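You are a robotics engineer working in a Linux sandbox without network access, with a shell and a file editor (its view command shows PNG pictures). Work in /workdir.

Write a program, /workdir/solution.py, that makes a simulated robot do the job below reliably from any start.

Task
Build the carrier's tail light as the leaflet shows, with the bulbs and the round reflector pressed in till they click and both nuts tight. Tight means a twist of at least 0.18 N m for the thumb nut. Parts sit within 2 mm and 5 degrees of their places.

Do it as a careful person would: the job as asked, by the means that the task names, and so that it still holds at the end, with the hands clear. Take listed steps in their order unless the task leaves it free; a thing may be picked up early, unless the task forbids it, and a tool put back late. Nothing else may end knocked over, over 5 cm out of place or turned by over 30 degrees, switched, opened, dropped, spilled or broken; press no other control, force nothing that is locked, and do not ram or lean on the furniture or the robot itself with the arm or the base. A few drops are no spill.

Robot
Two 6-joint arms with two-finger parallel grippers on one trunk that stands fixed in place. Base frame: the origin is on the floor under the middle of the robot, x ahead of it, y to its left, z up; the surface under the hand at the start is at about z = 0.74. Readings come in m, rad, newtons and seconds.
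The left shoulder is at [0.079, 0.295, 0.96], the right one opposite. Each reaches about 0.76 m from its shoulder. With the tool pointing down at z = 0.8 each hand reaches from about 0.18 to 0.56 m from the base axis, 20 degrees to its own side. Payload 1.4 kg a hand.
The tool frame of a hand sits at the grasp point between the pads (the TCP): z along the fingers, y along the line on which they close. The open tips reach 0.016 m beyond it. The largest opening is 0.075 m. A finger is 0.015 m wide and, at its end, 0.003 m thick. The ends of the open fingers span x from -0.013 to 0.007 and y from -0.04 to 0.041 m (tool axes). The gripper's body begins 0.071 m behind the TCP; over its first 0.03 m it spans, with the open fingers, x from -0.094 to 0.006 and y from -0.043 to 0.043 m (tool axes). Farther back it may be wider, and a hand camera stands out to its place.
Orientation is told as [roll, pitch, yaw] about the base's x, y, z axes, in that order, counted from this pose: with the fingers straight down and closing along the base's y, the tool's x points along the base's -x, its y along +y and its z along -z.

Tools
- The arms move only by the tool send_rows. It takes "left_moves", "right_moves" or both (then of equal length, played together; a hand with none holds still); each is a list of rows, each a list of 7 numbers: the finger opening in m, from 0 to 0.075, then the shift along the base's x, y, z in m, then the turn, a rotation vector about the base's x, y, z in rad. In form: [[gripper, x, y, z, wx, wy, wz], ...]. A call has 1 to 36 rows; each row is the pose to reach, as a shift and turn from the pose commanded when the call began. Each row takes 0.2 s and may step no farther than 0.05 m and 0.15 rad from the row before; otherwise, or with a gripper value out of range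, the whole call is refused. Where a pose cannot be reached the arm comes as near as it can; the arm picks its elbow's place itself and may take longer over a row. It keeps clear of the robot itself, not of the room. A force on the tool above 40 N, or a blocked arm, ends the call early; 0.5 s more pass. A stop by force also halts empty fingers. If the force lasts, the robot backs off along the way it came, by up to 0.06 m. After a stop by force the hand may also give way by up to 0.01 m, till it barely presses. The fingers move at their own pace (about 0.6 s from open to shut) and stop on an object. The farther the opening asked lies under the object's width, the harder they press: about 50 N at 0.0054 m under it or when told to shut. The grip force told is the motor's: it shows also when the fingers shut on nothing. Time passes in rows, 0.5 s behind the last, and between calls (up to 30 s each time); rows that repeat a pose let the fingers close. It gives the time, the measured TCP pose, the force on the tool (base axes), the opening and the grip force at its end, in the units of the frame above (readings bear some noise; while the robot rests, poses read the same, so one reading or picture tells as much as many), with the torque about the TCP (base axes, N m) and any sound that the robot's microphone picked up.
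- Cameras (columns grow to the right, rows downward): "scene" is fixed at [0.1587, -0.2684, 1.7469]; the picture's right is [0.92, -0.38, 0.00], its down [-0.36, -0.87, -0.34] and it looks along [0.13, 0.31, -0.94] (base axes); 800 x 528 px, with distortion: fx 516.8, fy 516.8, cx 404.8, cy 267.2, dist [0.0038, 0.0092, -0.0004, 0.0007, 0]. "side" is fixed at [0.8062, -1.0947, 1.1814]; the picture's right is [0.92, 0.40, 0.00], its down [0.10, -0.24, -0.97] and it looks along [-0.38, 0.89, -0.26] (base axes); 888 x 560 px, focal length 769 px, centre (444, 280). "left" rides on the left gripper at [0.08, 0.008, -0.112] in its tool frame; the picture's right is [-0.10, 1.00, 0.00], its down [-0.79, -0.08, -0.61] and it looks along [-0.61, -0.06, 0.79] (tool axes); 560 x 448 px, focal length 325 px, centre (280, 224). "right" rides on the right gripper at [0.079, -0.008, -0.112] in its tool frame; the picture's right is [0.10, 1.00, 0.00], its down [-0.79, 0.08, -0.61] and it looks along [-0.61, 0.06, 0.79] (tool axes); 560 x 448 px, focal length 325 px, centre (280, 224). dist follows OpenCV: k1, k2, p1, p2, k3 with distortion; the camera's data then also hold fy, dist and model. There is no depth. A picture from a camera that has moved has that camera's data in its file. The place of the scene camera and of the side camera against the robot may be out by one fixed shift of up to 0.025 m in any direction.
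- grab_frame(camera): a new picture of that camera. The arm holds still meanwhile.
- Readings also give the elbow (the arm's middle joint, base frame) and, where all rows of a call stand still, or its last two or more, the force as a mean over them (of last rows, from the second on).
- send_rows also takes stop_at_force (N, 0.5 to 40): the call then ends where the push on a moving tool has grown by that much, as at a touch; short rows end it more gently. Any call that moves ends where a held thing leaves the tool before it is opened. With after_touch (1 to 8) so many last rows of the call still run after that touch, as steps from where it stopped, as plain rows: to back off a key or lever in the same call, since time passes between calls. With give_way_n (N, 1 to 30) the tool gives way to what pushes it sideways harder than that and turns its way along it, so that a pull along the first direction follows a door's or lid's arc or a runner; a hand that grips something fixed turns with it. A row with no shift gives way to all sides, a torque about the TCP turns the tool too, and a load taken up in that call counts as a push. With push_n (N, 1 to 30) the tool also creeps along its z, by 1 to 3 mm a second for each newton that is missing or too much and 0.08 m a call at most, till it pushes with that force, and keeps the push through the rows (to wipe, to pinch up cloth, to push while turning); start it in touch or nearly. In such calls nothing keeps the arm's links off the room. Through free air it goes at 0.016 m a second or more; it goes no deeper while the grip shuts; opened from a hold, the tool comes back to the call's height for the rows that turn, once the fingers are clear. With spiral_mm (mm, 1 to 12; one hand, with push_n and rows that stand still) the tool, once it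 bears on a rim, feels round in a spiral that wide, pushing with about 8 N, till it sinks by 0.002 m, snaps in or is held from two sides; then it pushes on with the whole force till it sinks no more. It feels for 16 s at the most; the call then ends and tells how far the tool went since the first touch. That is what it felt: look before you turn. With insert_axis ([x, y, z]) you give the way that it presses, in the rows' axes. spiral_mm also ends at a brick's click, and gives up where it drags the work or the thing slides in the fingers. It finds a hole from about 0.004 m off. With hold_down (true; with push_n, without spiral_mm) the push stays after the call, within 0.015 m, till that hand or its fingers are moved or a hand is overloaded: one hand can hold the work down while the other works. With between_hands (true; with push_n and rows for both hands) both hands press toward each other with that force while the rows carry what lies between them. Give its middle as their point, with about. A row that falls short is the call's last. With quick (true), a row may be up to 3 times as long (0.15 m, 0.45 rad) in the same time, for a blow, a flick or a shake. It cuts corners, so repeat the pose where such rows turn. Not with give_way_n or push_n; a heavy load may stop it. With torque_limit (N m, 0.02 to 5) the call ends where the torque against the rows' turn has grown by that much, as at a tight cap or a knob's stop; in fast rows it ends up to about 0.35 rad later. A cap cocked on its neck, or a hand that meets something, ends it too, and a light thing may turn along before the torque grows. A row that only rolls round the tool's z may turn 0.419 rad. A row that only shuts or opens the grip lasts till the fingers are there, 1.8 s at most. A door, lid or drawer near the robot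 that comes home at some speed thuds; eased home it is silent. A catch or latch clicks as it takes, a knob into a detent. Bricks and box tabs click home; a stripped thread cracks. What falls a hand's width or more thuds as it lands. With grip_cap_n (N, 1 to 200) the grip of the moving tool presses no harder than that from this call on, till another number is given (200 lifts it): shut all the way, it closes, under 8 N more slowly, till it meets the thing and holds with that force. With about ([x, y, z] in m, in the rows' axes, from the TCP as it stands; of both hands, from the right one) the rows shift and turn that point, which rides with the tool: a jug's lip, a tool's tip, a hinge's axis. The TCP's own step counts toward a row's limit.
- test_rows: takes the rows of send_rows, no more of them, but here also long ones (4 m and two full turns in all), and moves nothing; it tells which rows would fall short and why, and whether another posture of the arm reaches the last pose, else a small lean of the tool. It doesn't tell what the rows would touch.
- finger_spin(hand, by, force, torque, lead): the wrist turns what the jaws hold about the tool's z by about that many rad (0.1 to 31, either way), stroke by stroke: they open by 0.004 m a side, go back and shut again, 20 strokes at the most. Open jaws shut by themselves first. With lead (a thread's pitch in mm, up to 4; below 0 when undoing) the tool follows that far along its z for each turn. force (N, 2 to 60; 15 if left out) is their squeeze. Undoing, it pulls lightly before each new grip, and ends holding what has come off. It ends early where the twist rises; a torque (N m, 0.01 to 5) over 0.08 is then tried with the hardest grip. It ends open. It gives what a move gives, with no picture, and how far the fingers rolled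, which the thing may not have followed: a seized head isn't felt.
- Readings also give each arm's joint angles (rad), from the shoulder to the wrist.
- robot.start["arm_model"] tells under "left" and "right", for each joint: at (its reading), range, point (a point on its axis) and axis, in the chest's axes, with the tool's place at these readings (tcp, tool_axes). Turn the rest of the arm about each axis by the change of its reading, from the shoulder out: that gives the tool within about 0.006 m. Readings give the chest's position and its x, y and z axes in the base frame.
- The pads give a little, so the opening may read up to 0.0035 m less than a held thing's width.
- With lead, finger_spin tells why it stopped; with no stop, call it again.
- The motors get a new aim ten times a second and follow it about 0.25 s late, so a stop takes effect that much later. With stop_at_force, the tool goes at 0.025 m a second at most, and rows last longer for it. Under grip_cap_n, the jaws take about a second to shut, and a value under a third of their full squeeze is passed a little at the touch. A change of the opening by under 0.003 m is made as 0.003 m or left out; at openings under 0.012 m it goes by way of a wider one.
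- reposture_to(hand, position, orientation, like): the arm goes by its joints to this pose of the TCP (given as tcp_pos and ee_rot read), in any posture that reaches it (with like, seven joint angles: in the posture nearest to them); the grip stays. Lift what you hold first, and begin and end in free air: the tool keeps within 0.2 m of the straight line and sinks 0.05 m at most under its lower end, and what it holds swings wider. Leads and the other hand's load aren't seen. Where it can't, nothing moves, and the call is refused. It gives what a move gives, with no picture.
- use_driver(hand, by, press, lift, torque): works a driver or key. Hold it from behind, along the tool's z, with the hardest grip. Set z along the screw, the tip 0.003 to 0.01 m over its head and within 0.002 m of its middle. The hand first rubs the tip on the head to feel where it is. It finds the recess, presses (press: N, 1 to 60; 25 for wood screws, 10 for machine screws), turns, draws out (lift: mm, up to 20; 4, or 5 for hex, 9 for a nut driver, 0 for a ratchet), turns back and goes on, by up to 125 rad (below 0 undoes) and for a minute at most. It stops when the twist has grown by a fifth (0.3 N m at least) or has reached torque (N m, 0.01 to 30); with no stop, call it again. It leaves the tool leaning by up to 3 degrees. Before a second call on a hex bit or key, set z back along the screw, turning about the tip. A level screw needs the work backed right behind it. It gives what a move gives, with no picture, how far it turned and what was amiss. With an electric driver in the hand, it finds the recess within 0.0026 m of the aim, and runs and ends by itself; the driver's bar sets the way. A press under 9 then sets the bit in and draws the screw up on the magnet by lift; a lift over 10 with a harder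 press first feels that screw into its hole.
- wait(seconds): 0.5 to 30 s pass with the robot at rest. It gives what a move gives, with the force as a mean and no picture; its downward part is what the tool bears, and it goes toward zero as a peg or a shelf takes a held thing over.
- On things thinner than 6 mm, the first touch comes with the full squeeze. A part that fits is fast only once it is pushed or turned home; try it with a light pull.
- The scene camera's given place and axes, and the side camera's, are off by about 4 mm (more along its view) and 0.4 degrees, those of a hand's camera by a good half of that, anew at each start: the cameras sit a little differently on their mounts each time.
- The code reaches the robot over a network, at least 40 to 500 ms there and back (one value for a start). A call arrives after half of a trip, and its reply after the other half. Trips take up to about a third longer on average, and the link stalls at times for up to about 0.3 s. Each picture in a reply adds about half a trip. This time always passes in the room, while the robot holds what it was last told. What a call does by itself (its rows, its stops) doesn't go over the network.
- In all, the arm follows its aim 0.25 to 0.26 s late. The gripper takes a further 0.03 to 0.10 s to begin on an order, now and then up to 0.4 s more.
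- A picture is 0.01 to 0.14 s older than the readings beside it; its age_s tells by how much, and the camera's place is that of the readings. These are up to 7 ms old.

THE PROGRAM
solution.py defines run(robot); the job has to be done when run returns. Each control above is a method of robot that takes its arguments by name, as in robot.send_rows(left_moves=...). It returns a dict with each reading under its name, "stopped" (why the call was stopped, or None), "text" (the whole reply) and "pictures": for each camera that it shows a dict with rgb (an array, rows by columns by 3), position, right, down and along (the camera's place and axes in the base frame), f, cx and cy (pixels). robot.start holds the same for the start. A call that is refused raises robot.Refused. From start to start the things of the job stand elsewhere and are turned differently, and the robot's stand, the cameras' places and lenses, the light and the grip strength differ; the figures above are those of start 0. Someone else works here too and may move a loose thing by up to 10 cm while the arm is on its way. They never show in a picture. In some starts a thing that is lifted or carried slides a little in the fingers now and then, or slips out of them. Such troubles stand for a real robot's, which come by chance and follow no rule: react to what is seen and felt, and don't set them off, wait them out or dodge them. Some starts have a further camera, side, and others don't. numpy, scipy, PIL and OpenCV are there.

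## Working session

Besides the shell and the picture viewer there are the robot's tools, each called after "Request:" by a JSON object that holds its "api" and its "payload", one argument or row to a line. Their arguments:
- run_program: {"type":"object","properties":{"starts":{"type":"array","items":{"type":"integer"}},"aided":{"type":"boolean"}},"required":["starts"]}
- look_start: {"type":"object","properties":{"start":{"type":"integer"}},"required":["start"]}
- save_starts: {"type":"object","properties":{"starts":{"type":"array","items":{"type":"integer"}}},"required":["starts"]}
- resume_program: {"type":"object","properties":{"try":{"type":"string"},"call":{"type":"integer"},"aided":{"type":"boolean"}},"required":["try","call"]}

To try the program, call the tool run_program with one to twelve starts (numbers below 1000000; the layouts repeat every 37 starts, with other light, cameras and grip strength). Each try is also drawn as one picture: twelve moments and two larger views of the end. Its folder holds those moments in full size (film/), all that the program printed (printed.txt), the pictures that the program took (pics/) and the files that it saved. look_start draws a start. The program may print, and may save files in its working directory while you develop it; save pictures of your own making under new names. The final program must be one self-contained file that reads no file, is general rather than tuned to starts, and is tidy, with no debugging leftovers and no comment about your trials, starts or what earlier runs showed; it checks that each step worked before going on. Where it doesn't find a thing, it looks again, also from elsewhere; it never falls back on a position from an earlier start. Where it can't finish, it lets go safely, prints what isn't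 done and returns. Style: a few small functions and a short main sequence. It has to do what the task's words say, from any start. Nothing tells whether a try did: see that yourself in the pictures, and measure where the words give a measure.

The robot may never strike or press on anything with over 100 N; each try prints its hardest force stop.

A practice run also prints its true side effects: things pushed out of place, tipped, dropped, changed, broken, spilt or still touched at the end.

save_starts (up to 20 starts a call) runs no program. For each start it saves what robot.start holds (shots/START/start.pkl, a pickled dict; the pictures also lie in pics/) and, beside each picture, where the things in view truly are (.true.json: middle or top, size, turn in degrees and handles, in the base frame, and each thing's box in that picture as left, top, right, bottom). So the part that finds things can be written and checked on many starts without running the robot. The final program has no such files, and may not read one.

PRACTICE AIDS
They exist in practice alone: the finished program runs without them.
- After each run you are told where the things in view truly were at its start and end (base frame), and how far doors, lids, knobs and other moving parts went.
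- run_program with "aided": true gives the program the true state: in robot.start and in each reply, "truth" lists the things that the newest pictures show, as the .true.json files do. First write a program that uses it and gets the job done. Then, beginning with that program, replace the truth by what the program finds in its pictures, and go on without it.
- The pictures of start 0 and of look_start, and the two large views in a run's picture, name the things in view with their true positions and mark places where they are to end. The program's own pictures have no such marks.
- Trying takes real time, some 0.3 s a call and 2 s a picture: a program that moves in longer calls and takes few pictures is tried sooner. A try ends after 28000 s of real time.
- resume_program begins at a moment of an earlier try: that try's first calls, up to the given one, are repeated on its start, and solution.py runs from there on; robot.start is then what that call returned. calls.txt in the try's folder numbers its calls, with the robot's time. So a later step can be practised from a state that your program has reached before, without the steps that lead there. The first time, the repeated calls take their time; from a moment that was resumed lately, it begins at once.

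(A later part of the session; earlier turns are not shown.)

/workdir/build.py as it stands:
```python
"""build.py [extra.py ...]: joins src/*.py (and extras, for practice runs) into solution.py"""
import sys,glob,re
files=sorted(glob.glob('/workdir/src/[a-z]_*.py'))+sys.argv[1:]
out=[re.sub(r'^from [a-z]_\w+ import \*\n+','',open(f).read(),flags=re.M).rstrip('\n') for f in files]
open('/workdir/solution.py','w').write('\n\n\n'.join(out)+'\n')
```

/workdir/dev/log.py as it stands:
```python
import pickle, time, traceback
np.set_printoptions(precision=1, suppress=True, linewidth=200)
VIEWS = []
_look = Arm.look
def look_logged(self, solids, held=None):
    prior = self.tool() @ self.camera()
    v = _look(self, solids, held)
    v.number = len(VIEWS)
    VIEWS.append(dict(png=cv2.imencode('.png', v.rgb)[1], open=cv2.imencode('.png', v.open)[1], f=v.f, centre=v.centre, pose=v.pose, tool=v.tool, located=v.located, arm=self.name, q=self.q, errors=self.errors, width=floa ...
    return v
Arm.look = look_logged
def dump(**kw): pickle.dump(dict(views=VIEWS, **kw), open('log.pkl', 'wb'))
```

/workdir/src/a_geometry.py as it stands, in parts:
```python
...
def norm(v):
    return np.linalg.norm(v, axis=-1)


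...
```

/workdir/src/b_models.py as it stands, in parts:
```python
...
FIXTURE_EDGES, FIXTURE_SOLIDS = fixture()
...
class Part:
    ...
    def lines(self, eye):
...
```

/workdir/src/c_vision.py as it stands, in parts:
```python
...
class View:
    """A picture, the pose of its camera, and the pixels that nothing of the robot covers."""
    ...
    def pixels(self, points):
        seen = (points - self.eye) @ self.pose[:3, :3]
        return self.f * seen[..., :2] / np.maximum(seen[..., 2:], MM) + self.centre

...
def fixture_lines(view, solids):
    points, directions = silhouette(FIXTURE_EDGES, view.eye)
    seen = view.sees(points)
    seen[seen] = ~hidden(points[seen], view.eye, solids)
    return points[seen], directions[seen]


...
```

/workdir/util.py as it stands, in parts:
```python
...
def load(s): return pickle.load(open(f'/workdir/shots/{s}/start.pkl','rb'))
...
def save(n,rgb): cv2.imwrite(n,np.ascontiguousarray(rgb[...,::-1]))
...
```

```bash
cd /workdir && cat > dv.py <<'E'
"""offline helpers for logs written by dev/log.py"""
import sys,glob,pickle,time; sys.path[:0]=['/workdir/src']
from util import save,truth,load
from util import grid as sheet
import importlib,os
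for f in sorted(glob.glob('/workdir/src/[a-z]_*.py')): globals().update(vars(importlib.import_module(os.path.basename(f)[:-3])))
__name__='dv'
np.set_printoptions(precision=1,suppress=True,linewidth=200)
def unpack(d):
    v=View(dict(rgb=cv2.imdecode(d['png'],1),f=d['f'],cx=d['centre'][0]+.5,cy=d['centre'][1]+.5),d['pose']); v.open=cv2.imdecode(d['open'],0); v.d=d; v.tool=d['tool']; v.located=d['located']; return v
def log(run): return pickle.load(open(f'/workdir/runs/{run}/log.pkl','rb'))
def dots(im,uv,c=(0,255,0),r=1.):
    for u in uv:
        if abs(u).max()<1e4: cv2.circle(im,tuple((u*8).round().astype(int)),int(8*r),c,-1,cv2.LINE_AA,3)
    return im
def close(v,c,half,parts=(),n=240,label='',fix=False):
    m=v.pixels(c); sc=n/(2*half*v.f/norm(v.eye-c)); A=np.array([[sc,0,n/2-sc*m[0]],[0,sc,n/2-sc*m[1]]]); im=cv2.warpAffine(v.rgb,A,(n,n),flags=cv2.INTER_CUBIC)
    if fix: dots(im,v.pixels(fixture_lines(v,FIXTURE_SOLIDS)[0])@A[:,:2].T+A[:,2],(255,0,255),1.2)
    for p,col in zip(parts,[(0,255,0),(0,200,255),(255,255,0)]*9): dots(im,v.pixels(p.lines(v.eye)[0])@A[:,:2].T+A[:,2],col,1.2)
    cv2.putText(im,str(label),(2,14),0,.45,(0,255,255)); return im
E
./py - <<'E'
from dv import *
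L=log('006_start0'); ims=[]
for d in L['views']:
    v=unpack(d); im=dots(v.rgb.copy(),v.pixels(fixture_lines(v,FIXTURE_SOLIDS)[0]),r=1.3); ims.append(cv2.resize(im,(400,320),interpolation=cv2.INTER_AREA))
save('tmp/a.png',sheet(ims[1:9]+ims[10:],4)); print(L['views'][8]['errors']*1e3,L['views'][-1]['errors']*1e3,sep='\n')
E
```

```text
[ 11.9 -17.5  -2.7   2.3 -19.3  -2.1  -2.8   0.6   4.    3.9  -1.5  -0.3   1.2   2.2 -32.4  -4.3  45.9   1.1   1.5   5.4   0.6   1.9   2.7  -0.7  -2.2  -1.9  -1.2]
[ 12.2 -20.5  -2.3  -0.1 -19.2  -1.9  -0.3  -3.   -1.1  -0.5   2.3   0.5   0.7   1.5 -40.8  10.    7.8   1.2   1.4   6.1   0.6   3.    2.7  -0.9  -2.3  -2.4  -1.3]
```

View /workdir/tmp/a.png

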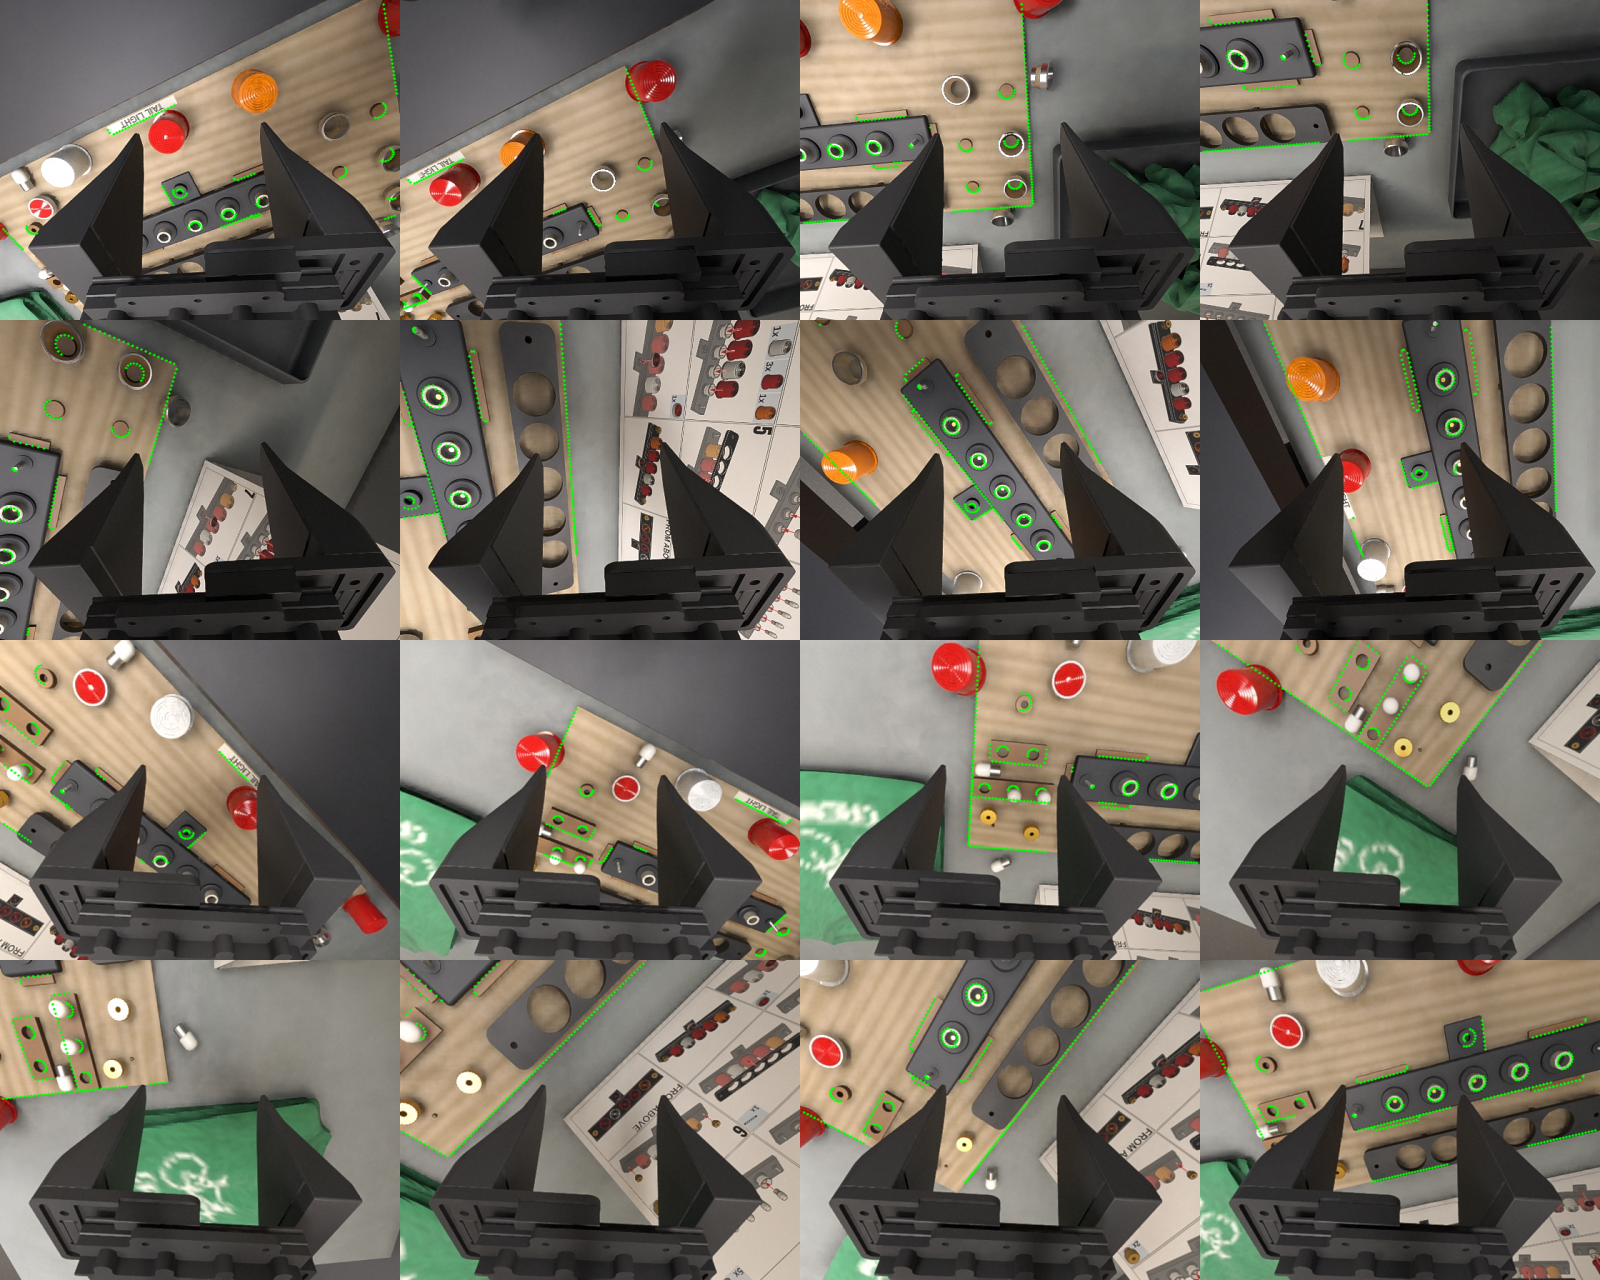

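Request:
{"api": "run_program", "payload": {
  "starts": [1,6,13,19,20,26,27,29,33,34,36],
  "aided": true
}}

```text
start 1: the program ran to its end; ended at 53 s after 42 calls; force stops 0; side effects: none; picture: runs/007_start1/film.png
truly, at the start (base frame, m): reflector cup middle [0.46, 0.292, 0.76], turned -147.0 degrees; orange lens middle [0.242, 0.2, 0.773], turned -36.0 degrees; reflector cup middle [0.539, 0.31, 0.751], turned -136.0 degrees; red lens middle [0.229, 0.118, 0.773], turned -90.0 degrees; reflector cup middle [0.325, 0.37, 0.757], turned 17.0 degrees; red lens middle [0.215, -0.274, 0.773], turned 76.0 degrees; reflector cup middle [0.391, 0.254, 0.76], turned -90.0 degrees; white lens middle [0.233, -0.053, 0.773], turned 77.0 degrees; reflector cup middle [0.305, 0.277, 0.76], turned 38.0 degrees; red lens middle [0.228, 0.34, 0.773], turned 124.0 degrees; lens bezel middle [0.47, 0.02, 0.763], turned -90.0 degrees; push-fit bulb middle [0.4, -0.206, 0.767], turned -90.0 degrees; push-fit bulb middle [0.451, -0.283, 0.758], turned 91.0 degrees; push-fit bulb middle [0.527, -0.183, 0.749], turned -72.0 degrees; push-fit bulb middle [0.263, -0.217, 0.758], turned -13.0 degrees; push-fit bulb middle [0.274, -0.308, 0.758], turned 170.0 degrees
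truly, at the end (base frame, m): reflector cup middle [0.46, 0.292, 0.76], turned -147.0 degrees; orange lens middle [0.242, 0.2, 0.773], turned -36.0 degrees; reflector cup middle [0.539, 0.31, 0.751], turned -136.0 degrees; red lens middle [0.229, 0.118, 0.773], turned -90.0 degrees; reflector cup middle [0.325, 0.37, 0.757], turned 17.0 degrees; red lens middle [0.215, -0.274, 0.773], turned 76.0 degrees; reflector cup middle [0.391, 0.254, 0.76], turned -90.0 degrees; white lens middle [0.233, -0.053, 0.773], turned 77.0 degrees; reflector cup middle [0.305, 0.277, 0.76], turned 38.0 degrees; red lens middle [0.228, 0.34, 0.773], turned 124.0 degrees; lens bezel middle [0.47, 0.02, 0.763], turned -90.0 degrees; push-fit bulb middle [0.4, -0.206, 0.767], turned -90.0 degrees; push-fit bulb middle [0.451, -0.283, 0.758], turned 91.0 degrees; push-fit bulb middle [0.527, -0.183, 0.749], turned -72.0 degrees; push-fit bulb middle [0.263, -0.217, 0.758], turned -13.0 degrees; push-fit bulb middle [0.274, -0.308, 0.758], turned 170.0 degrees
16 views 2.755972941 [np.float64(7.2), np.float64(2.2), np.float64(2.6), np.float64(0.4), np.float64(0.5), np.float64(0.8), np.float64(1.9), np.float64(0.9), np.float64(0.8), np.float64(11.1), np.float64(3.6), np.float64(2.8), np.float64(0.7), np.float64(0.6), np.float64(1.3), np.float64(2.0), np.float64(0.9), np.float64(1.0)]

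start 6: the program ran to its end; ended at 56 s after 42 calls; force stops 0; side effects: none; picture: runs/007_start6/film.png
truly, at the start (base frame, m): reflector cup middle [0.582, 0.264, 0.76], turned 112.0 degrees; orange lens middle [0.396, 0.199, 0.773], turned 164.0 degrees; reflector cup middle [0.729, 0.334, 0.751], turned 12.0 degrees; red lens middle [0.354, 0.06, 0.773], turned -69.0 degrees; reflector cup middle [0.483, 0.242, 0.76], turned 171.0 degrees; red lens middle [0.355, -0.259, 0.773], turned -25.0 degrees; reflector cup middle [0.395, 0.129, 0.76], turned -83.0 degrees; white lens middle [0.388, -0.114, 0.773], turned -97.0 degrees; reflector cup middle [0.505, 0.305, 0.76], turned 3.0 degrees; red lens middle [0.364, 0.292, 0.773], turned -180.0 degrees; lens bezel middle [0.62, 0.02, 0.763], turned -90.0 degrees; push-fit bulb middle [0.692, -0.288, 0.749], turned -110.0 degrees; push-fit bulb middle [0.55, -0.248, 0.767], turned -90.0 degrees; push-fit bulb middle [0.634, -0.261, 0.758], turned 37.0 degrees; push-fit bulb middle [0.342, -0.017, 0.758], turned -91.0 degrees; push-fit bulb middle [0.414, -0.026, 0.758], turned 2.0 degrees
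truly, at the end (base frame, m): reflector cup middle [0.582, 0.264, 0.76], turned 112.0 degrees; orange lens middle [0.396, 0.199, 0.773], turned 164.0 degrees; reflector cup middle [0.729, 0.334, 0.751], turned 12.0 degrees; red lens middle [0.354, 0.06, 0.773], turned -69.0 degrees; reflector cup middle [0.483, 0.242, 0.76], turned 171.0 degrees; red lens middle [0.355, -0.259, 0.773], turned -25.0 degrees; reflector cup middle [0.395, 0.129, 0.76], turned -83.0 degrees; white lens middle [0.388, -0.114, 0.773], turned -97.0 degrees; reflector cup middle [0.505, 0.305, 0.76], turned 3.0 degrees; red lens middle [0.364, 0.292, 0.773], turned -180.0 degrees; lens bezel middle [0.62, 0.02, 0.763], turned -90.0 degrees; push-fit bulb middle [0.692, -0.288, 0.749], turned -110.0 degrees; push-fit bulb middle [0.55, -0.248, 0.767], turned -90.0 degrees; push-fit bulb middle [0.634, -0.261, 0.758], turned 37.0 degrees; push-fit bulb middle [0.342, -0.017, 0.758], turned -91.0 degrees; push-fit bulb middle [0.414, -0.026, 0.758], turned 2.0 degrees
15 views 2.749708952 [np.float64(28.5), np.float64(0.6), np.float64(2.5), np.float64(0.3), np.float64(3.2), np.float64(0.5), np.float64(3.0), np.float64(1.4), np.float64(2.0), np.float64(17.7), np.float64(1.1), np.float64(3.5), np.float64(1.3), np.float64(1.9), np.float64(2.6), None, np.float64(1.8), np.float64(2.4)]

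start 13: the program ran to its end; ended at 46 s after 42 calls; force stops 0; side effects: none; picture: runs/007_start13/film.png
truly, at the start (base frame, m): reflector cup middle [0.707, 0.385, 0.751], turned 141.0 degrees; orange lens middle [0.305, 0.265, 0.773], turned 0.0 degrees; reflector cup middle [0.585, 0.316, 0.76], turned 0.0 degrees; red lens middle [0.302, -0.11, 0.773], turned 19.0 degrees; reflector cup middle [0.393, 0.305, 0.76], turned -152.0 degrees; red lens middle [0.311, -0.242, 0.773], turned 161.0 degrees; reflector cup middle [0.355, 0.134, 0.76], turned -47.0 degrees; white lens middle [0.33, 0.053, 0.773], turned -34.0 degrees; reflector cup middle [0.329, 0.418, 0.757], turned 1.0 degrees; red lens middle [0.329, 0.336, 0.773], turned -90.0 degrees; lens bezel middle [0.57, 0.07, 0.763], turned -90.0 degrees; push-fit bulb middle [0.659, -0.197, 0.749], turned -142.0 degrees; push-fit bulb middle [0.546, -0.135, 0.759], turned 85.0 degrees; push-fit bulb middle [0.565, -0.179, 0.759], turned 92.0 degrees; push-fit bulb middle [0.377, -0.155, 0.759], turned 88.0 degrees; push-fit bulb middle [0.298, -0.044, 0.759], turned -45.0 degrees
truly, at the end (base frame, m): reflector cup middle [0.707, 0.385, 0.751], turned 141.0 degrees; orange lens middle [0.305, 0.265, 0.773], turned 0.0 degrees; reflector cup middle [0.585, 0.316, 0.76], turned 0.0 degrees; red lens middle [0.302, -0.11, 0.773], turned 19.0 degrees; reflector cup middle [0.393, 0.305, 0.76], turned -152.0 degrees; red lens middle [0.311, -0.242, 0.773], turned 161.0 degrees; reflector cup middle [0.355, 0.134, 0.76], turned -47.0 degrees; white lens middle [0.33, 0.053, 0.773], turned -34.0 degrees; reflector cup middle [0.329, 0.418, 0.757], turned 1.0 degrees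; red lens middle [0.329, 0.336, 0.773], turned -90.0 degrees; lens bezel middle [0.57, 0.07, 0.763], turned -90.0 degrees; push-fit bulb middle [0.659, -0.197, 0.749], turned -142.0 degrees; push-fit bulb middle [0.546, -0.135, 0.759], turned 85.0 degrees; push-fit bulb middle [0.565, -0.179, 0.759], turned 92.0 degrees; push-fit bulb middle [0.377, -0.155, 0.759], turned 88.0 degrees; push-fit bulb middle [0.298, -0.044, 0.759], turned -45.0 degrees
16 views 2.649068527 [np.float64(21.0), np.float64(1.9), np.float64(4.8), np.float64(2.0), np.float64(1.3), np.float64(1.3), np.float64(0.6), np.float64(0.9), np.float64(1.3), np.float64(27.1), np.float64(2.5), np.float64(3.9), np.float64(2.6), np.float64(2.4), np.float64(0.7), np.float64(2.0), np.float64(1.4), np.float64(1.7)]

start 19: the program ran to its end; ended at 52 s after 42 calls; force stops 0; side effects: none; picture: runs/007_start19/film.png
truly, at the start (base frame, m): reflector cup middle [0.691, 0.24, 0.751], turned 82.0 degrees; orange lens middle [0.43, 0.198, 0.773], turned -6.0 degrees; reflector cup middle [0.539, 0.261, 0.76], turned -87.0 degrees; red lens middle [0.298, 0.004, 0.773], turned -31.0 degrees; reflector cup middle [0.477, 0.294, 0.76], turned -177.0 degrees; red lens middle [0.31, -0.226, 0.773], turned 167.0 degrees; reflector cup middle [0.491, 0.204, 0.76], turned -90.0 degrees; white lens middle [0.313, 0.095, 0.773], turned -149.0 degrees; reflector cup middle [0.352, 0.322, 0.757], turned 173.0 degrees; red lens middle [0.344, 0.182, 0.773], turned -141.0 degrees; lens bezel middle [0.57, -0.03, 0.763], turned -90.0 degrees; push-fit bulb middle [0.634, -0.138, 0.75], turned 52.0 degrees; push-fit bulb middle [0.563, -0.25, 0.759], turned 84.0 degrees; push-fit bulb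 middle [0.5, -0.34, 0.767], turned -90.0 degrees; push-fit bulb middle [0.338, -0.307, 0.759], turned 101.0 degrees; push-fit bulb middle [0.361, -0.079, 0.759], turned 8.0 degrees
truly, at the end (base frame, m): reflector cup middle [0.691, 0.24, 0.751], turned 82.0 degrees; orange lens middle [0.43, 0.198, 0.773], turned -6.0 degrees; reflector cup middle [0.539, 0.261, 0.76], turned -87.0 degrees; red lens middle [0.298, 0.004, 0.773], turned -31.0 degrees; reflector cup middle [0.477, 0.294, 0.76], turned -177.0 degrees; red lens middle [0.31, -0.226, 0.773], turned 167.0 degrees; reflector cup middle [0.491, 0.204, 0.76], turned -90.0 degrees; white lens middle [0.313, 0.095, 0.773], turned -149.0 degrees; reflector cup middle [0.352, 0.322, 0.757], turned 173.0 degrees; red lens middle [0.344, 0.182, 0.773], turned -141.0 degrees; lens bezel middle [0.57, -0.03, 0.763], turned -90.0 degrees; push-fit bulb middle [0.634, -0.138, 0.75], turned 52.0 degrees; push-fit bulb middle [0.563, -0.25, 0.759], turned 84.0 degrees; push-fit bulb middle [0.5, -0.34, 0.767], turned -90.0 degrees; push-fit bulb middle [0.338, -0.307, 0.759], turned 101.0 degrees; push-fit bulb middle [0.361, -0.079, 0.759], turned 8.0 degrees
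15 views 3.197652135 [np.float64(9.3), np.float64(5.4), np.float64(3.6), np.float64(2.2), np.float64(2.4), None, np.float64(2.9), np.float64(25.8), np.float64(7.3), None, np.float64(17.9), np.float64(10.6), np.float64(1.1), np.float64(2.7), np.float64(1.5), np.float64(1.2), np.float64(1.1), np.float64(1.4)]

start 20: the program ran to its end; ended at 53 s after 42 calls; force stops 0; side effects: none; picture: runs/007_start20/film.png
truly, at the start (base frame, m): reflector cup middle [0.513, 0.372, 0.76], turned -90.0 degrees; orange lens middle [0.246, 0.233, 0.773], turned 112.0 degrees; reflector cup middle [0.645, 0.325, 0.751], turned -84.0 degrees; red lens middle [0.291, 0.157, 0.773], turned 84.0 degrees; reflector cup middle [0.441, 0.372, 0.76], turned -90.0 degrees; red lens middle [0.254, 0.054, 0.773], turned 53.0 degrees; reflector cup middle [0.35, 0.295, 0.76], turned 10.0 degrees; white lens middle [0.263, -0.036, 0.773], turned -58.0 degrees; reflector cup middle [0.369, 0.372, 0.76], turned -90.0 degrees; red lens middle [0.257, 0.365, 0.773], turned -116.0 degrees; lens bezel middle [0.52, 0.07, 0.763], turned -90.0 degrees; push-fit bulb middle [0.572, -0.125, 0.749], turned 94.0 degrees; push-fit bulb middle [0.556, -0.184, 0.758], turned 118.0 degrees; push-fit bulb middle [0.578, -0.026, 0.749], turned -124.0 degrees; push-fit bulb middle [0.388, -0.309, 0.75], turned 108.0 degrees; push-fit bulb middle [0.287, -0.148, 0.758], turned 7.0 degrees
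truly, at the end (base frame, m): reflector cup middle [0.513, 0.372, 0.76], turned -90.0 degrees; orange lens middle [0.246, 0.233, 0.773], turned 112.0 degrees; reflector cup middle [0.645, 0.325, 0.751], turned -84.0 degrees; red lens middle [0.291, 0.157, 0.773], turned 84.0 degrees; reflector cup middle [0.441, 0.372, 0.76], turned -90.0 degrees; red lens middle [0.254, 0.054, 0.773], turned 53.0 degrees; reflector cup middle [0.35, 0.295, 0.76], turned 10.0 degrees; white lens middle [0.263, -0.036, 0.773], turned -58.0 degrees; reflector cup middle [0.369, 0.372, 0.76], turned -90.0 degrees; red lens middle [0.257, 0.365, 0.773], turned -116.0 degrees; lens bezel middle [0.52, 0.07, 0.763], turned -90.0 degrees; push-fit bulb middle [0.572, -0.125, 0.749], turned 94.0 degrees; push-fit bulb middle [0.556, -0.184, 0.758], turned 118.0 degrees; push-fit bulb middle [0.578, -0.026, 0.749], turned -124.0 degrees; push-fit bulb middle [0.388, -0.309, 0.75], turned 108.0 degrees; push-fit bulb middle [0.287, -0.148, 0.758], turned 7.0 degrees
16 views 2.674522294 [np.float64(10.9), np.float64(3.1), np.float64(1.5), np.float64(3.8), np.float64(0.1), np.float64(1.4), np.float64(0.7), np.float64(0.6), np.float64(0.9), np.float64(17.6), np.float64(1.8), np.float64(0.6), np.float64(0.8), np.float64(0.8), np.float64(1.1), np.float64(1.2), np.float64(1.8), np.float64(0.6)]

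start 26: the program ran to its end; ended at 54 s after 42 calls; force stops 0; side effects: none; picture: runs/007_start26/film.png
truly, at the start (base frame, m): reflector cup middle [0.648, 0.368, 0.76], turned 44.0 degrees; orange lens middle [0.379, 0.252, 0.773], turned -90.0 degrees; reflector cup middle [0.648, 0.304, 0.76], turned 11.0 degrees; red lens middle [0.357, 0.109, 0.773], turned -35.0 degrees; reflector cup middle [0.331, 0.412, 0.755], turned 132.0 degrees; red lens middle [0.379, -0.112, 0.773], turned -90.0 degrees; reflector cup middle [0.541, 0.304, 0.76], turned -90.0 degrees; white lens middle [0.379, -0.028, 0.773], turned -90.0 degrees; reflector cup middle [0.384, 0.185, 0.76], turned -99.0 degrees; red lens middle [0.496, 0.414, 0.77], turned -32.0 degrees; lens bezel middle [0.62, 0.07, 0.763], turned -90.0 degrees; push-fit bulb middle [0.707, -0.179, 0.749], turned 1.0 degrees; push-fit bulb middle [0.55, -0.198, 0.767], turned -90.0 degrees; push-fit bulb middle [0.672, -0.203, 0.749], turned -95.0 degrees; push-fit bulb middle [0.462, -0.223, 0.758], turned 93.0 degrees; push-fit bulb middle [0.309, -0.172, 0.749], turned -145.0 degrees
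truly, at the end (base frame, m): reflector cup middle [0.648, 0.368, 0.76], turned 44.0 degrees; orange lens middle [0.379, 0.252, 0.773], turned -90.0 degrees; reflector cup middle [0.648, 0.304, 0.76], turned 11.0 degrees; red lens middle [0.357, 0.109, 0.773], turned -35.0 degrees; reflector cup middle [0.331, 0.412, 0.755], turned 132.0 degrees; red lens middle [0.379, -0.112, 0.773], turned -90.0 degrees; reflector cup middle [0.541, 0.304, 0.76], turned -90.0 degrees; white lens middle [0.379, -0.028, 0.773], turned -90.0 degrees; reflector cup middle [0.384, 0.185, 0.76], turned -99.0 degrees; red lens middle [0.496, 0.414, 0.77], turned -32.0 degrees; lens bezel middle [0.62, 0.07, 0.763], turned -90.0 degrees; push-fit bulb middle [0.707, -0.179, 0.749], turned 1.0 degrees; push-fit bulb middle [0.55, -0.198, 0.767], turned -90.0 degrees; push-fit bulb middle [0.672, -0.203, 0.749], turned -95.0 degrees; push-fit bulb middle [0.462, -0.223, 0.758], turned 93.0 degrees; push-fit bulb middle [0.309, -0.172, 0.749], turned -145.0 degrees
14 views 3.269381935 [np.float64(4.0), np.float64(16.9), None, np.float64(9.5), np.float64(7.6), None, np.float64(4.5), np.float64(2.8), np.float64(5.3), np.float64(15.8), np.float64(1.2), np.float64(1.0), np.float64(1.8), np.float64(0.4), np.float64(0.4), np.float64(3.8), np.float64(1.2), np.float64(2.9)]

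start 27: the program ran to its end; ended at 51 s after 42 calls; force stops 0; side effects: none; picture: runs/007_start27/film.png
truly, at the start (base frame, m): reflector cup middle [0.463, 0.272, 0.76], turned -90.0 degrees; orange lens middle [0.199, 0.141, 0.773], turned 100.0 degrees; reflector cup middle [0.523, 0.263, 0.755], turned -67.0 degrees; red lens middle [0.248, 0.072, 0.773], turned -177.0 degrees; reflector cup middle [0.302, 0.241, 0.76], turned -114.0 degrees; red lens middle [0.288, -0.375, 0.77], turned -84.0 degrees; reflector cup middle [0.391, 0.204, 0.76], turned -90.0 degrees; white lens middle [0.21, -0.174, 0.773], turned 169.0 degrees; reflector cup middle [0.31, 0.312, 0.756], turned -161.0 degrees; red lens middle [0.23, 0.217, 0.773], turned 2.0 degrees; lens bezel middle [0.47, -0.03, 0.763], turned -90.0 degrees; push-fit bulb middle [0.4, -0.256, 0.767], turned -90.0 degrees; push-fit bulb middle [0.532, -0.269, 0.749], turned -78.0 degrees; push-fit bulb middle [0.529, -0.316, 0.749], turned 80.0 degrees; push-fit bulb middle [0.237, -0.303, 0.758], turned 35.0 degrees; push-fit bulb middle [0.219, -0.374, 0.752], turned -113.0 degrees
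truly, at the end (base frame, m): reflector cup middle [0.463, 0.272, 0.76], turned -90.0 degrees; orange lens middle [0.199, 0.141, 0.773], turned 100.0 degrees; reflector cup middle [0.523, 0.263, 0.755], turned -67.0 degrees; red lens middle [0.248, 0.072, 0.773], turned -177.0 degrees; reflector cup middle [0.302, 0.241, 0.76], turned -114.0 degrees; red lens middle [0.288, -0.375, 0.77], turned -84.0 degrees; reflector cup middle [0.391, 0.204, 0.76], turned -90.0 degrees; white lens middle [0.21, -0.174, 0.773], turned 169.0 degrees; reflector cup middle [0.31, 0.312, 0.756], turned -161.0 degrees; red lens middle [0.23, 0.217, 0.773], turned 2.0 degrees; lens bezel middle [0.47, -0.03, 0.763], turned -90.0 degrees; push-fit bulb middle [0.4, -0.256, 0.767], turned -90.0 degrees; push-fit bulb middle [0.532, -0.269, 0.749], turned -78.0 degrees; push-fit bulb middle [0.529, -0.316, 0.749], turned 80.0 degrees; push-fit bulb middle [0.237, -0.303, 0.758], turned 35.0 degrees; push-fit bulb middle [0.219, -0.374, 0.752], turned -113.0 degrees
16 views 2.619822744 [np.float64(29.3), np.float64(2.3), np.float64(2.2), np.float64(0.6), np.float64(2.0), np.float64(1.6), np.float64(1.2), np.float64(1.4), np.float64(0.5), np.float64(30.6), np.float64(4.2), np.float64(1.5), np.float64(2.9), np.float64(2.2), np.float64(0.8), np.float64(0.7), np.float64(0.5), np.float64(0.2)]

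start 29: the program ran to its end; ended at 68 s after 42 calls; force stops 0; side effects: none; picture: runs/007_start29/film.png
truly, at the start (base frame, m): reflector cup middle [0.726, 0.301, 0.751], turned 116.0 degrees; orange lens middle [0.296, 0.008, 0.773], turned 73.0 degrees; reflector cup middle [0.586, 0.342, 0.76], turned 13.0 degrees; red lens middle [0.296, 0.143, 0.773], turned 96.0 degrees; reflector cup middle [0.426, 0.263, 0.76], turned -9.0 degrees; red lens middle [0.312, -0.155, 0.773], turned 22.0 degrees; reflector cup middle [0.296, 0.37, 0.757], turned -157.0 degrees; white lens middle [0.306, -0.082, 0.773], turned 178.0 degrees; reflector cup middle [0.45, 0.372, 0.751], turned -46.0 degrees; red lens middle [0.31, 0.269, 0.773], turned -9.0 degrees; lens bezel middle [0.57, 0.02, 0.763], turned -90.0 degrees; push-fit bulb middle [0.634, -0.195, 0.749], turned 76.0 degrees; push-fit bulb middle [0.588, -0.263, 0.759], turned 12.0 degrees; push-fit bulb middle [0.539, -0.251, 0.758], turned 138.0 degrees; push-fit bulb middle [0.473, -0.372, 0.75], turned 115.0 degrees; push-fit bulb middle [0.286, -0.23, 0.758], turned 171.0 degrees
truly, at the end (base frame, m): reflector cup middle [0.726, 0.301, 0.751], turned 116.0 degrees; orange lens middle [0.296, 0.008, 0.773], turned 73.0 degrees; reflector cup middle [0.586, 0.342, 0.76], turned 13.0 degrees; red lens middle [0.296, 0.143, 0.773], turned 96.0 degrees; reflector cup middle [0.426, 0.263, 0.76], turned -9.0 degrees; red lens middle [0.312, -0.155, 0.773], turned 22.0 degrees; reflector cup middle [0.296, 0.37, 0.757], turned -157.0 degrees; white lens middle [0.306, -0.082, 0.773], turned 178.0 degrees; reflector cup middle [0.45, 0.372, 0.751], turned -46.0 degrees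; red lens middle [0.31, 0.269, 0.773], turned -9.0 degrees; lens bezel middle [0.57, 0.02, 0.763], turned -90.0 degrees; push-fit bulb middle [0.634, -0.195, 0.749], turned 76.0 degrees; push-fit bulb middle [0.588, -0.263, 0.759], turned 12.0 degrees; push-fit bulb middle [0.539, -0.251, 0.758], turned 138.0 degrees; push-fit bulb middle [0.473, -0.372, 0.75], turned 115.0 degrees; push-fit bulb middle [0.286, -0.23, 0.758], turned 171.0 degrees
16 views 2.653020862 [np.float64(9.1), np.float64(0.9), np.float64(5.0), np.float64(1.7), np.float64(1.5), np.float64(1.1), np.float64(1.8), np.float64(0.9), np.float64(1.6), np.float64(8.9), np.float64(1.5), np.float64(4.6), np.float64(1.3), np.float64(1.3), np.float64(0.6), np.float64(0.6), np.float64(0.6), np.float64(0.9)]

start 33: the program ran to its end; ended at 67 s after 42 calls; force stops 0; side effects: none; picture: runs/007_start33/film.png
truly, at the start (base frame, m): reflector cup middle [0.659, 0.197, 0.751], turned -169.0 degrees; orange lens middle [0.298, 0.186, 0.773], turned 118.0 degrees; reflector cup middle [0.563, 0.204, 0.76], turned -90.0 degrees; red lens middle [0.329, 0.068, 0.773], turned -90.0 degrees; reflector cup middle [0.408, 0.21, 0.76], turned -141.0 degrees; red lens middle [0.297, -0.167, 0.773], turned -162.0 degrees; reflector cup middle [0.491, 0.204, 0.76], turned -90.0 degrees; white lens middle [0.303, -0.048, 0.773], turned -108.0 degrees; reflector cup middle [0.323, 0.311, 0.756], turned 129.0 degrees; red lens middle [0.452, 0.296, 0.773], turned 178.0 degrees; lens bezel middle [0.57, -0.03, 0.763], turned -90.0 degrees; push-fit bulb middle [0.608, -0.339, 0.758], turned 148.0 degrees; push-fit bulb middle [0.5, -0.298, 0.767], turned -90.0 degrees; push-fit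 bulb middle [0.5, -0.34, 0.767], turned -90.0 degrees; push-fit bulb middle [0.284, -0.267, 0.758], turned 5.0 degrees; push-fit bulb middle [0.329, -0.316, 0.759], turned -29.0 degrees
truly, at the end (base frame, m): reflector cup middle [0.659, 0.197, 0.751], turned -169.0 degrees; orange lens middle [0.298, 0.186, 0.773], turned 118.0 degrees; reflector cup middle [0.563, 0.204, 0.76], turned -90.0 degrees; red lens middle [0.329, 0.068, 0.773], turned -90.0 degrees; reflector cup middle [0.408, 0.21, 0.76], turned -141.0 degrees; red lens middle [0.297, -0.167, 0.773], turned -162.0 degrees; reflector cup middle [0.491, 0.204, 0.76], turned -90.0 degrees; white lens middle [0.303, -0.048, 0.773], turned -108.0 degrees; reflector cup middle [0.323, 0.311, 0.756], turned 129.0 degrees; red lens middle [0.452, 0.296, 0.773], turned 178.0 degrees; lens bezel middle [0.57, -0.03, 0.763], turned -90.0 degrees; push-fit bulb middle [0.608, -0.339, 0.758], turned 148.0 degrees; push-fit bulb middle [0.5, -0.298, 0.767], turned -90.0 degrees; push-fit bulb middle [0.5, -0.34, 0.767], turned -90.0 degrees; push-fit bulb middle [0.284, -0.267, 0.758], turned 5.0 degrees; push-fit bulb middle [0.329, -0.316, 0.759], turned -29.0 degrees
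16 views 2.717554965 [np.float64(6.3), np.float64(1.8), np.float64(5.9), np.float64(2.7), np.float64(1.6), np.float64(1.7), np.float64(2.6), np.float64(1.3), np.float64(1.3), np.float64(7.6), np.float64(2.3), np.float64(1.4), np.float64(1.4), np.float64(0.7), np.float64(1.0), np.float64(2.5), np.float64(1.5), np.float64(0.4)]

start 34: the program ran to its end; ended at 48 s after 42 calls; force stops 0; side effects: none; picture: runs/007_start34/film.png
truly, at the start (base frame, m): reflector cup middle [0.516, 0.261, 0.76], turned 95.0 degrees; orange lens middle [0.43, 0.218, 0.773], turned 92.0 degrees; reflector cup middle [0.635, 0.218, 0.751], turned 179.0 degrees; red lens middle [0.315, 0.058, 0.773], turned -118.0 degrees; reflector cup middle [0.346, 0.32, 0.757], turned -172.0 degrees; red lens middle [0.308, -0.251, 0.773], turned 8.0 degrees; reflector cup middle [0.432, 0.311, 0.756], turned 64.0 degrees; white lens middle [0.312, -0.129, 0.773], turned -76.0 degrees; reflector cup middle [0.333, -0.044, 0.76], turned -14.0 degrees; red lens middle [0.329, 0.236, 0.773], turned -90.0 degrees; lens bezel middle [0.57, -0.03, 0.763], turned -90.0 degrees; push-fit bulb middle [0.532, -0.248, 0.759], turned -49.0 degrees; push-fit bulb middle [0.571, -0.337, 0.759], turned 101.0 degrees; push-fit bulb middle [0.634, -0.265, 0.749], turned 1.0 degrees; push-fit bulb middle [0.283, -0.184, 0.758], turned 66.0 degrees; push-fit bulb middle [0.378, -0.348, 0.758], turned -54.0 degrees
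truly, at the end (base frame, m): reflector cup middle [0.516, 0.261, 0.76], turned 95.0 degrees; orange lens middle [0.43, 0.218, 0.773], turned 92.0 degrees; reflector cup middle [0.635, 0.218, 0.751], turned 179.0 degrees; red lens middle [0.315, 0.058, 0.773], turned -118.0 degrees; reflector cup middle [0.346, 0.32, 0.757], turned -172.0 degrees; red lens middle [0.308, -0.251, 0.773], turned 8.0 degrees; reflector cup middle [0.432, 0.311, 0.756], turned 64.0 degrees; white lens middle [0.312, -0.129, 0.773], turned -76.0 degrees; reflector cup middle [0.333, -0.044, 0.76], turned -14.0 degrees; red lens middle [0.329, 0.236, 0.773], turned -90.0 degrees; lens bezel middle [0.57, -0.03, 0.763], turned -90.0 degrees; push-fit bulb middle [0.532, -0.248, 0.759], turned -49.0 degrees; push-fit bulb middle [0.571, -0.337, 0.759], turned 101.0 degrees; push-fit bulb middle [0.634, -0.265, 0.749], turned 1.0 degrees; push-fit bulb middle [0.283, -0.184, 0.758], turned 66.0 degrees; push-fit bulb middle [0.378, -0.348, 0.758], turned -54.0 degrees
16 views 2.656915863 [np.float64(15.1), np.float64(0.4), np.float64(4.3), np.float64(0.8), np.float64(1.7), np.float64(1.4), np.float64(1.9), np.float64(1.4), np.float64(0.9), np.float64(22.2), np.float64(3.8), np.float64(2.6), np.float64(2.4), np.float64(3.6), np.float64(1.1), np.float64(2.4), np.float64(1.9), np.float64(0.5)]

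start 36: the program ran to its end; ended at 45 s after 42 calls; force stops 0; side effects: none; picture: runs/007_start36/film.png
truly, at the start (base frame, m): reflector cup middle [0.572, 0.301, 0.756], turned 72.0 degrees; orange lens middle [0.279, 0.202, 0.773], turned -90.0 degrees; reflector cup middle [0.506, 0.293, 0.76], turned 68.0 degrees; red lens middle [0.24, 0.109, 0.773], turned 90.0 degrees; reflector cup middle [0.441, 0.322, 0.76], turned -90.0 degrees; red lens middle [0.258, -0.168, 0.773], turned 165.0 degrees; reflector cup middle [0.353, 0.248, 0.76], turned -159.0 degrees; white lens middle [0.279, -0.078, 0.773], turned -90.0 degrees; reflector cup middle [0.312, 0.336, 0.76], turned -5.0 degrees; red lens middle [0.253, 0.021, 0.773], turned -126.0 degrees; lens bezel middle [0.52, 0.02, 0.763], turned -90.0 degrees; push-fit bulb middle [0.58, -0.19, 0.749], turned -74.0 degrees; push-fit bulb middle [0.479, -0.21, 0.759], turned -10.0 degrees; push-fit bulb middle [0.503, -0.251, 0.758], turned 108.0 degrees; push-fit bulb middle [0.251, -0.249, 0.758], turned 74.0 degrees; push-fit bulb middle [0.365, -0.25, 0.758], turned -37.0 degrees
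truly, at the end (base frame, m): reflector cup middle [0.572, 0.301, 0.756], turned 72.0 degrees; orange lens middle [0.279, 0.202, 0.773], turned -90.0 degrees; reflector cup middle [0.506, 0.293, 0.76], turned 68.0 degrees; red lens middle [0.24, 0.109, 0.773], turned 90.0 degrees; reflector cup middle [0.441, 0.322, 0.76], turned -90.0 degrees; red lens middle [0.258, -0.168, 0.773], turned 165.0 degrees; reflector cup middle [0.353, 0.248, 0.76], turned -159.0 degrees; white lens middle [0.279, -0.078, 0.773], turned -90.0 degrees; reflector cup middle [0.312, 0.336, 0.76], turned -5.0 degrees; red lens middle [0.253, 0.021, 0.773], turned -126.0 degrees; lens bezel middle [0.52, 0.02, 0.763], turned -90.0 degrees; push-fit bulb middle [0.58, -0.19, 0.749], turned -74.0 degrees; push-fit bulb middle [0.479, -0.21, 0.759], turned -10.0 degrees; push-fit bulb middle [0.503, -0.251, 0.758], turned 108.0 degrees; push-fit bulb middle [0.251, -0.249, 0.758], turned 74.0 degrees; push-fit bulb middle [0.365, -0.25, 0.758], turned -37.0 degrees
16 views 2.732834117 [np.float64(6.7), np.float64(1.9), np.float64(2.2), np.float64(0.5), np.float64(0.8), np.float64(0.8), np.float64(1.3), np.float64(1.2), np.float64(0.8), np.float64(21.2), np.float64(0.4), np.float64(3.8), np.float64(4.5), np.float64(2.2), np.float64(1.7), np.float64(1.4), np.float64(1.2), np.float64(1.1)]
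```

```bash
cd /workdir && ./py - <<'E'
from dv import *
ims=[]
for run,ks in (('007_start19',(0,1,5,7,9,10)),('007_start26',(0,1,2,3,5)),('007_start6',(15,))):
    L=log(run)
    for k in ks:
        d=L['views'][k]; v=unpack(d); im=dots(v.rgb.copy(),v.pixels(fixture_lines(v,FIXTURE_SOLIDS)[0]),r=1.3); cv2.putText(im,f'{run} {k} {v.located}',(5,440),0,.7,(255,255,0),2); ims.append(cv2.resize(im,(400,320),interpolation=cv2.INTER_AREA))
    print(L['views'][8]['errors']*1e3,L['views'][-1]['errors']*1e3,sep='\n')
save('tmp/a.png',sheet(ims,4))
E
```

```text
[  7.7   9.5  -0.2  18.4   4.8   9.6   5.1   2.6  -9.7   1.5  -3.8  -0.6   6.6  19.1 109.4 -37.1 -23.6   0.1   3.7  12.    0.6  13.3   2.5  -6.4  -1.9  -1.9  -1.1]
[ 29.2   6.9  -3.9   1.  -22.9   4.6  -3.8   1.    6.4  -1.8  -1.    0.1   1.5   1.9 -22.9  -4.2 -78.1   1.3   1.5   6.3   0.6   2.3   2.4  -0.9  -1.9  -2.   -0.6]
[ 24.6  -4.9 -20.7 -14.3 -32.5  17.5  -7.2   5.1  -7.   -2.6  13.3  -0.5   4.1   1.  -64.3  -2.9  55.2  -0.2   1.3   4.6   0.6   0.9   2.8  -0.9  -2.4  -1.9  -0.6]
[ 12.4 -10.1  -2.8   0.1 -16.6  -6.2   3.7  -0.2  -1.8   7.4  -5.7  -0.2   1.    2.3   7.7  12.7   2.9   1.1   1.4   5.    0.6   1.9   2.5  -0.5  -2.1  -1.8  -0.6]
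[ 13.1  11.8   0.9   4.1 -11.7  -0.5  -2.6  -1.3   5.6   1.1  -7.   -0.3   3.    2.1   6.2  -1.   72.2   1.1   1.4   5.2   0.6   2.    2.9  -0.6  -2.3  -1.9  -0.9]
[  4.6   7.5   0.1  -1.2 -13.   -0.3   1.8   1.9   2.6   2.6  -2.6  -0.3   2.7   1.6  39.9   5.1 -24.3   1.    1.4   5.2   0.6   1.6   2.6  -0.5  -2.1  -1.4  -0.7]
```

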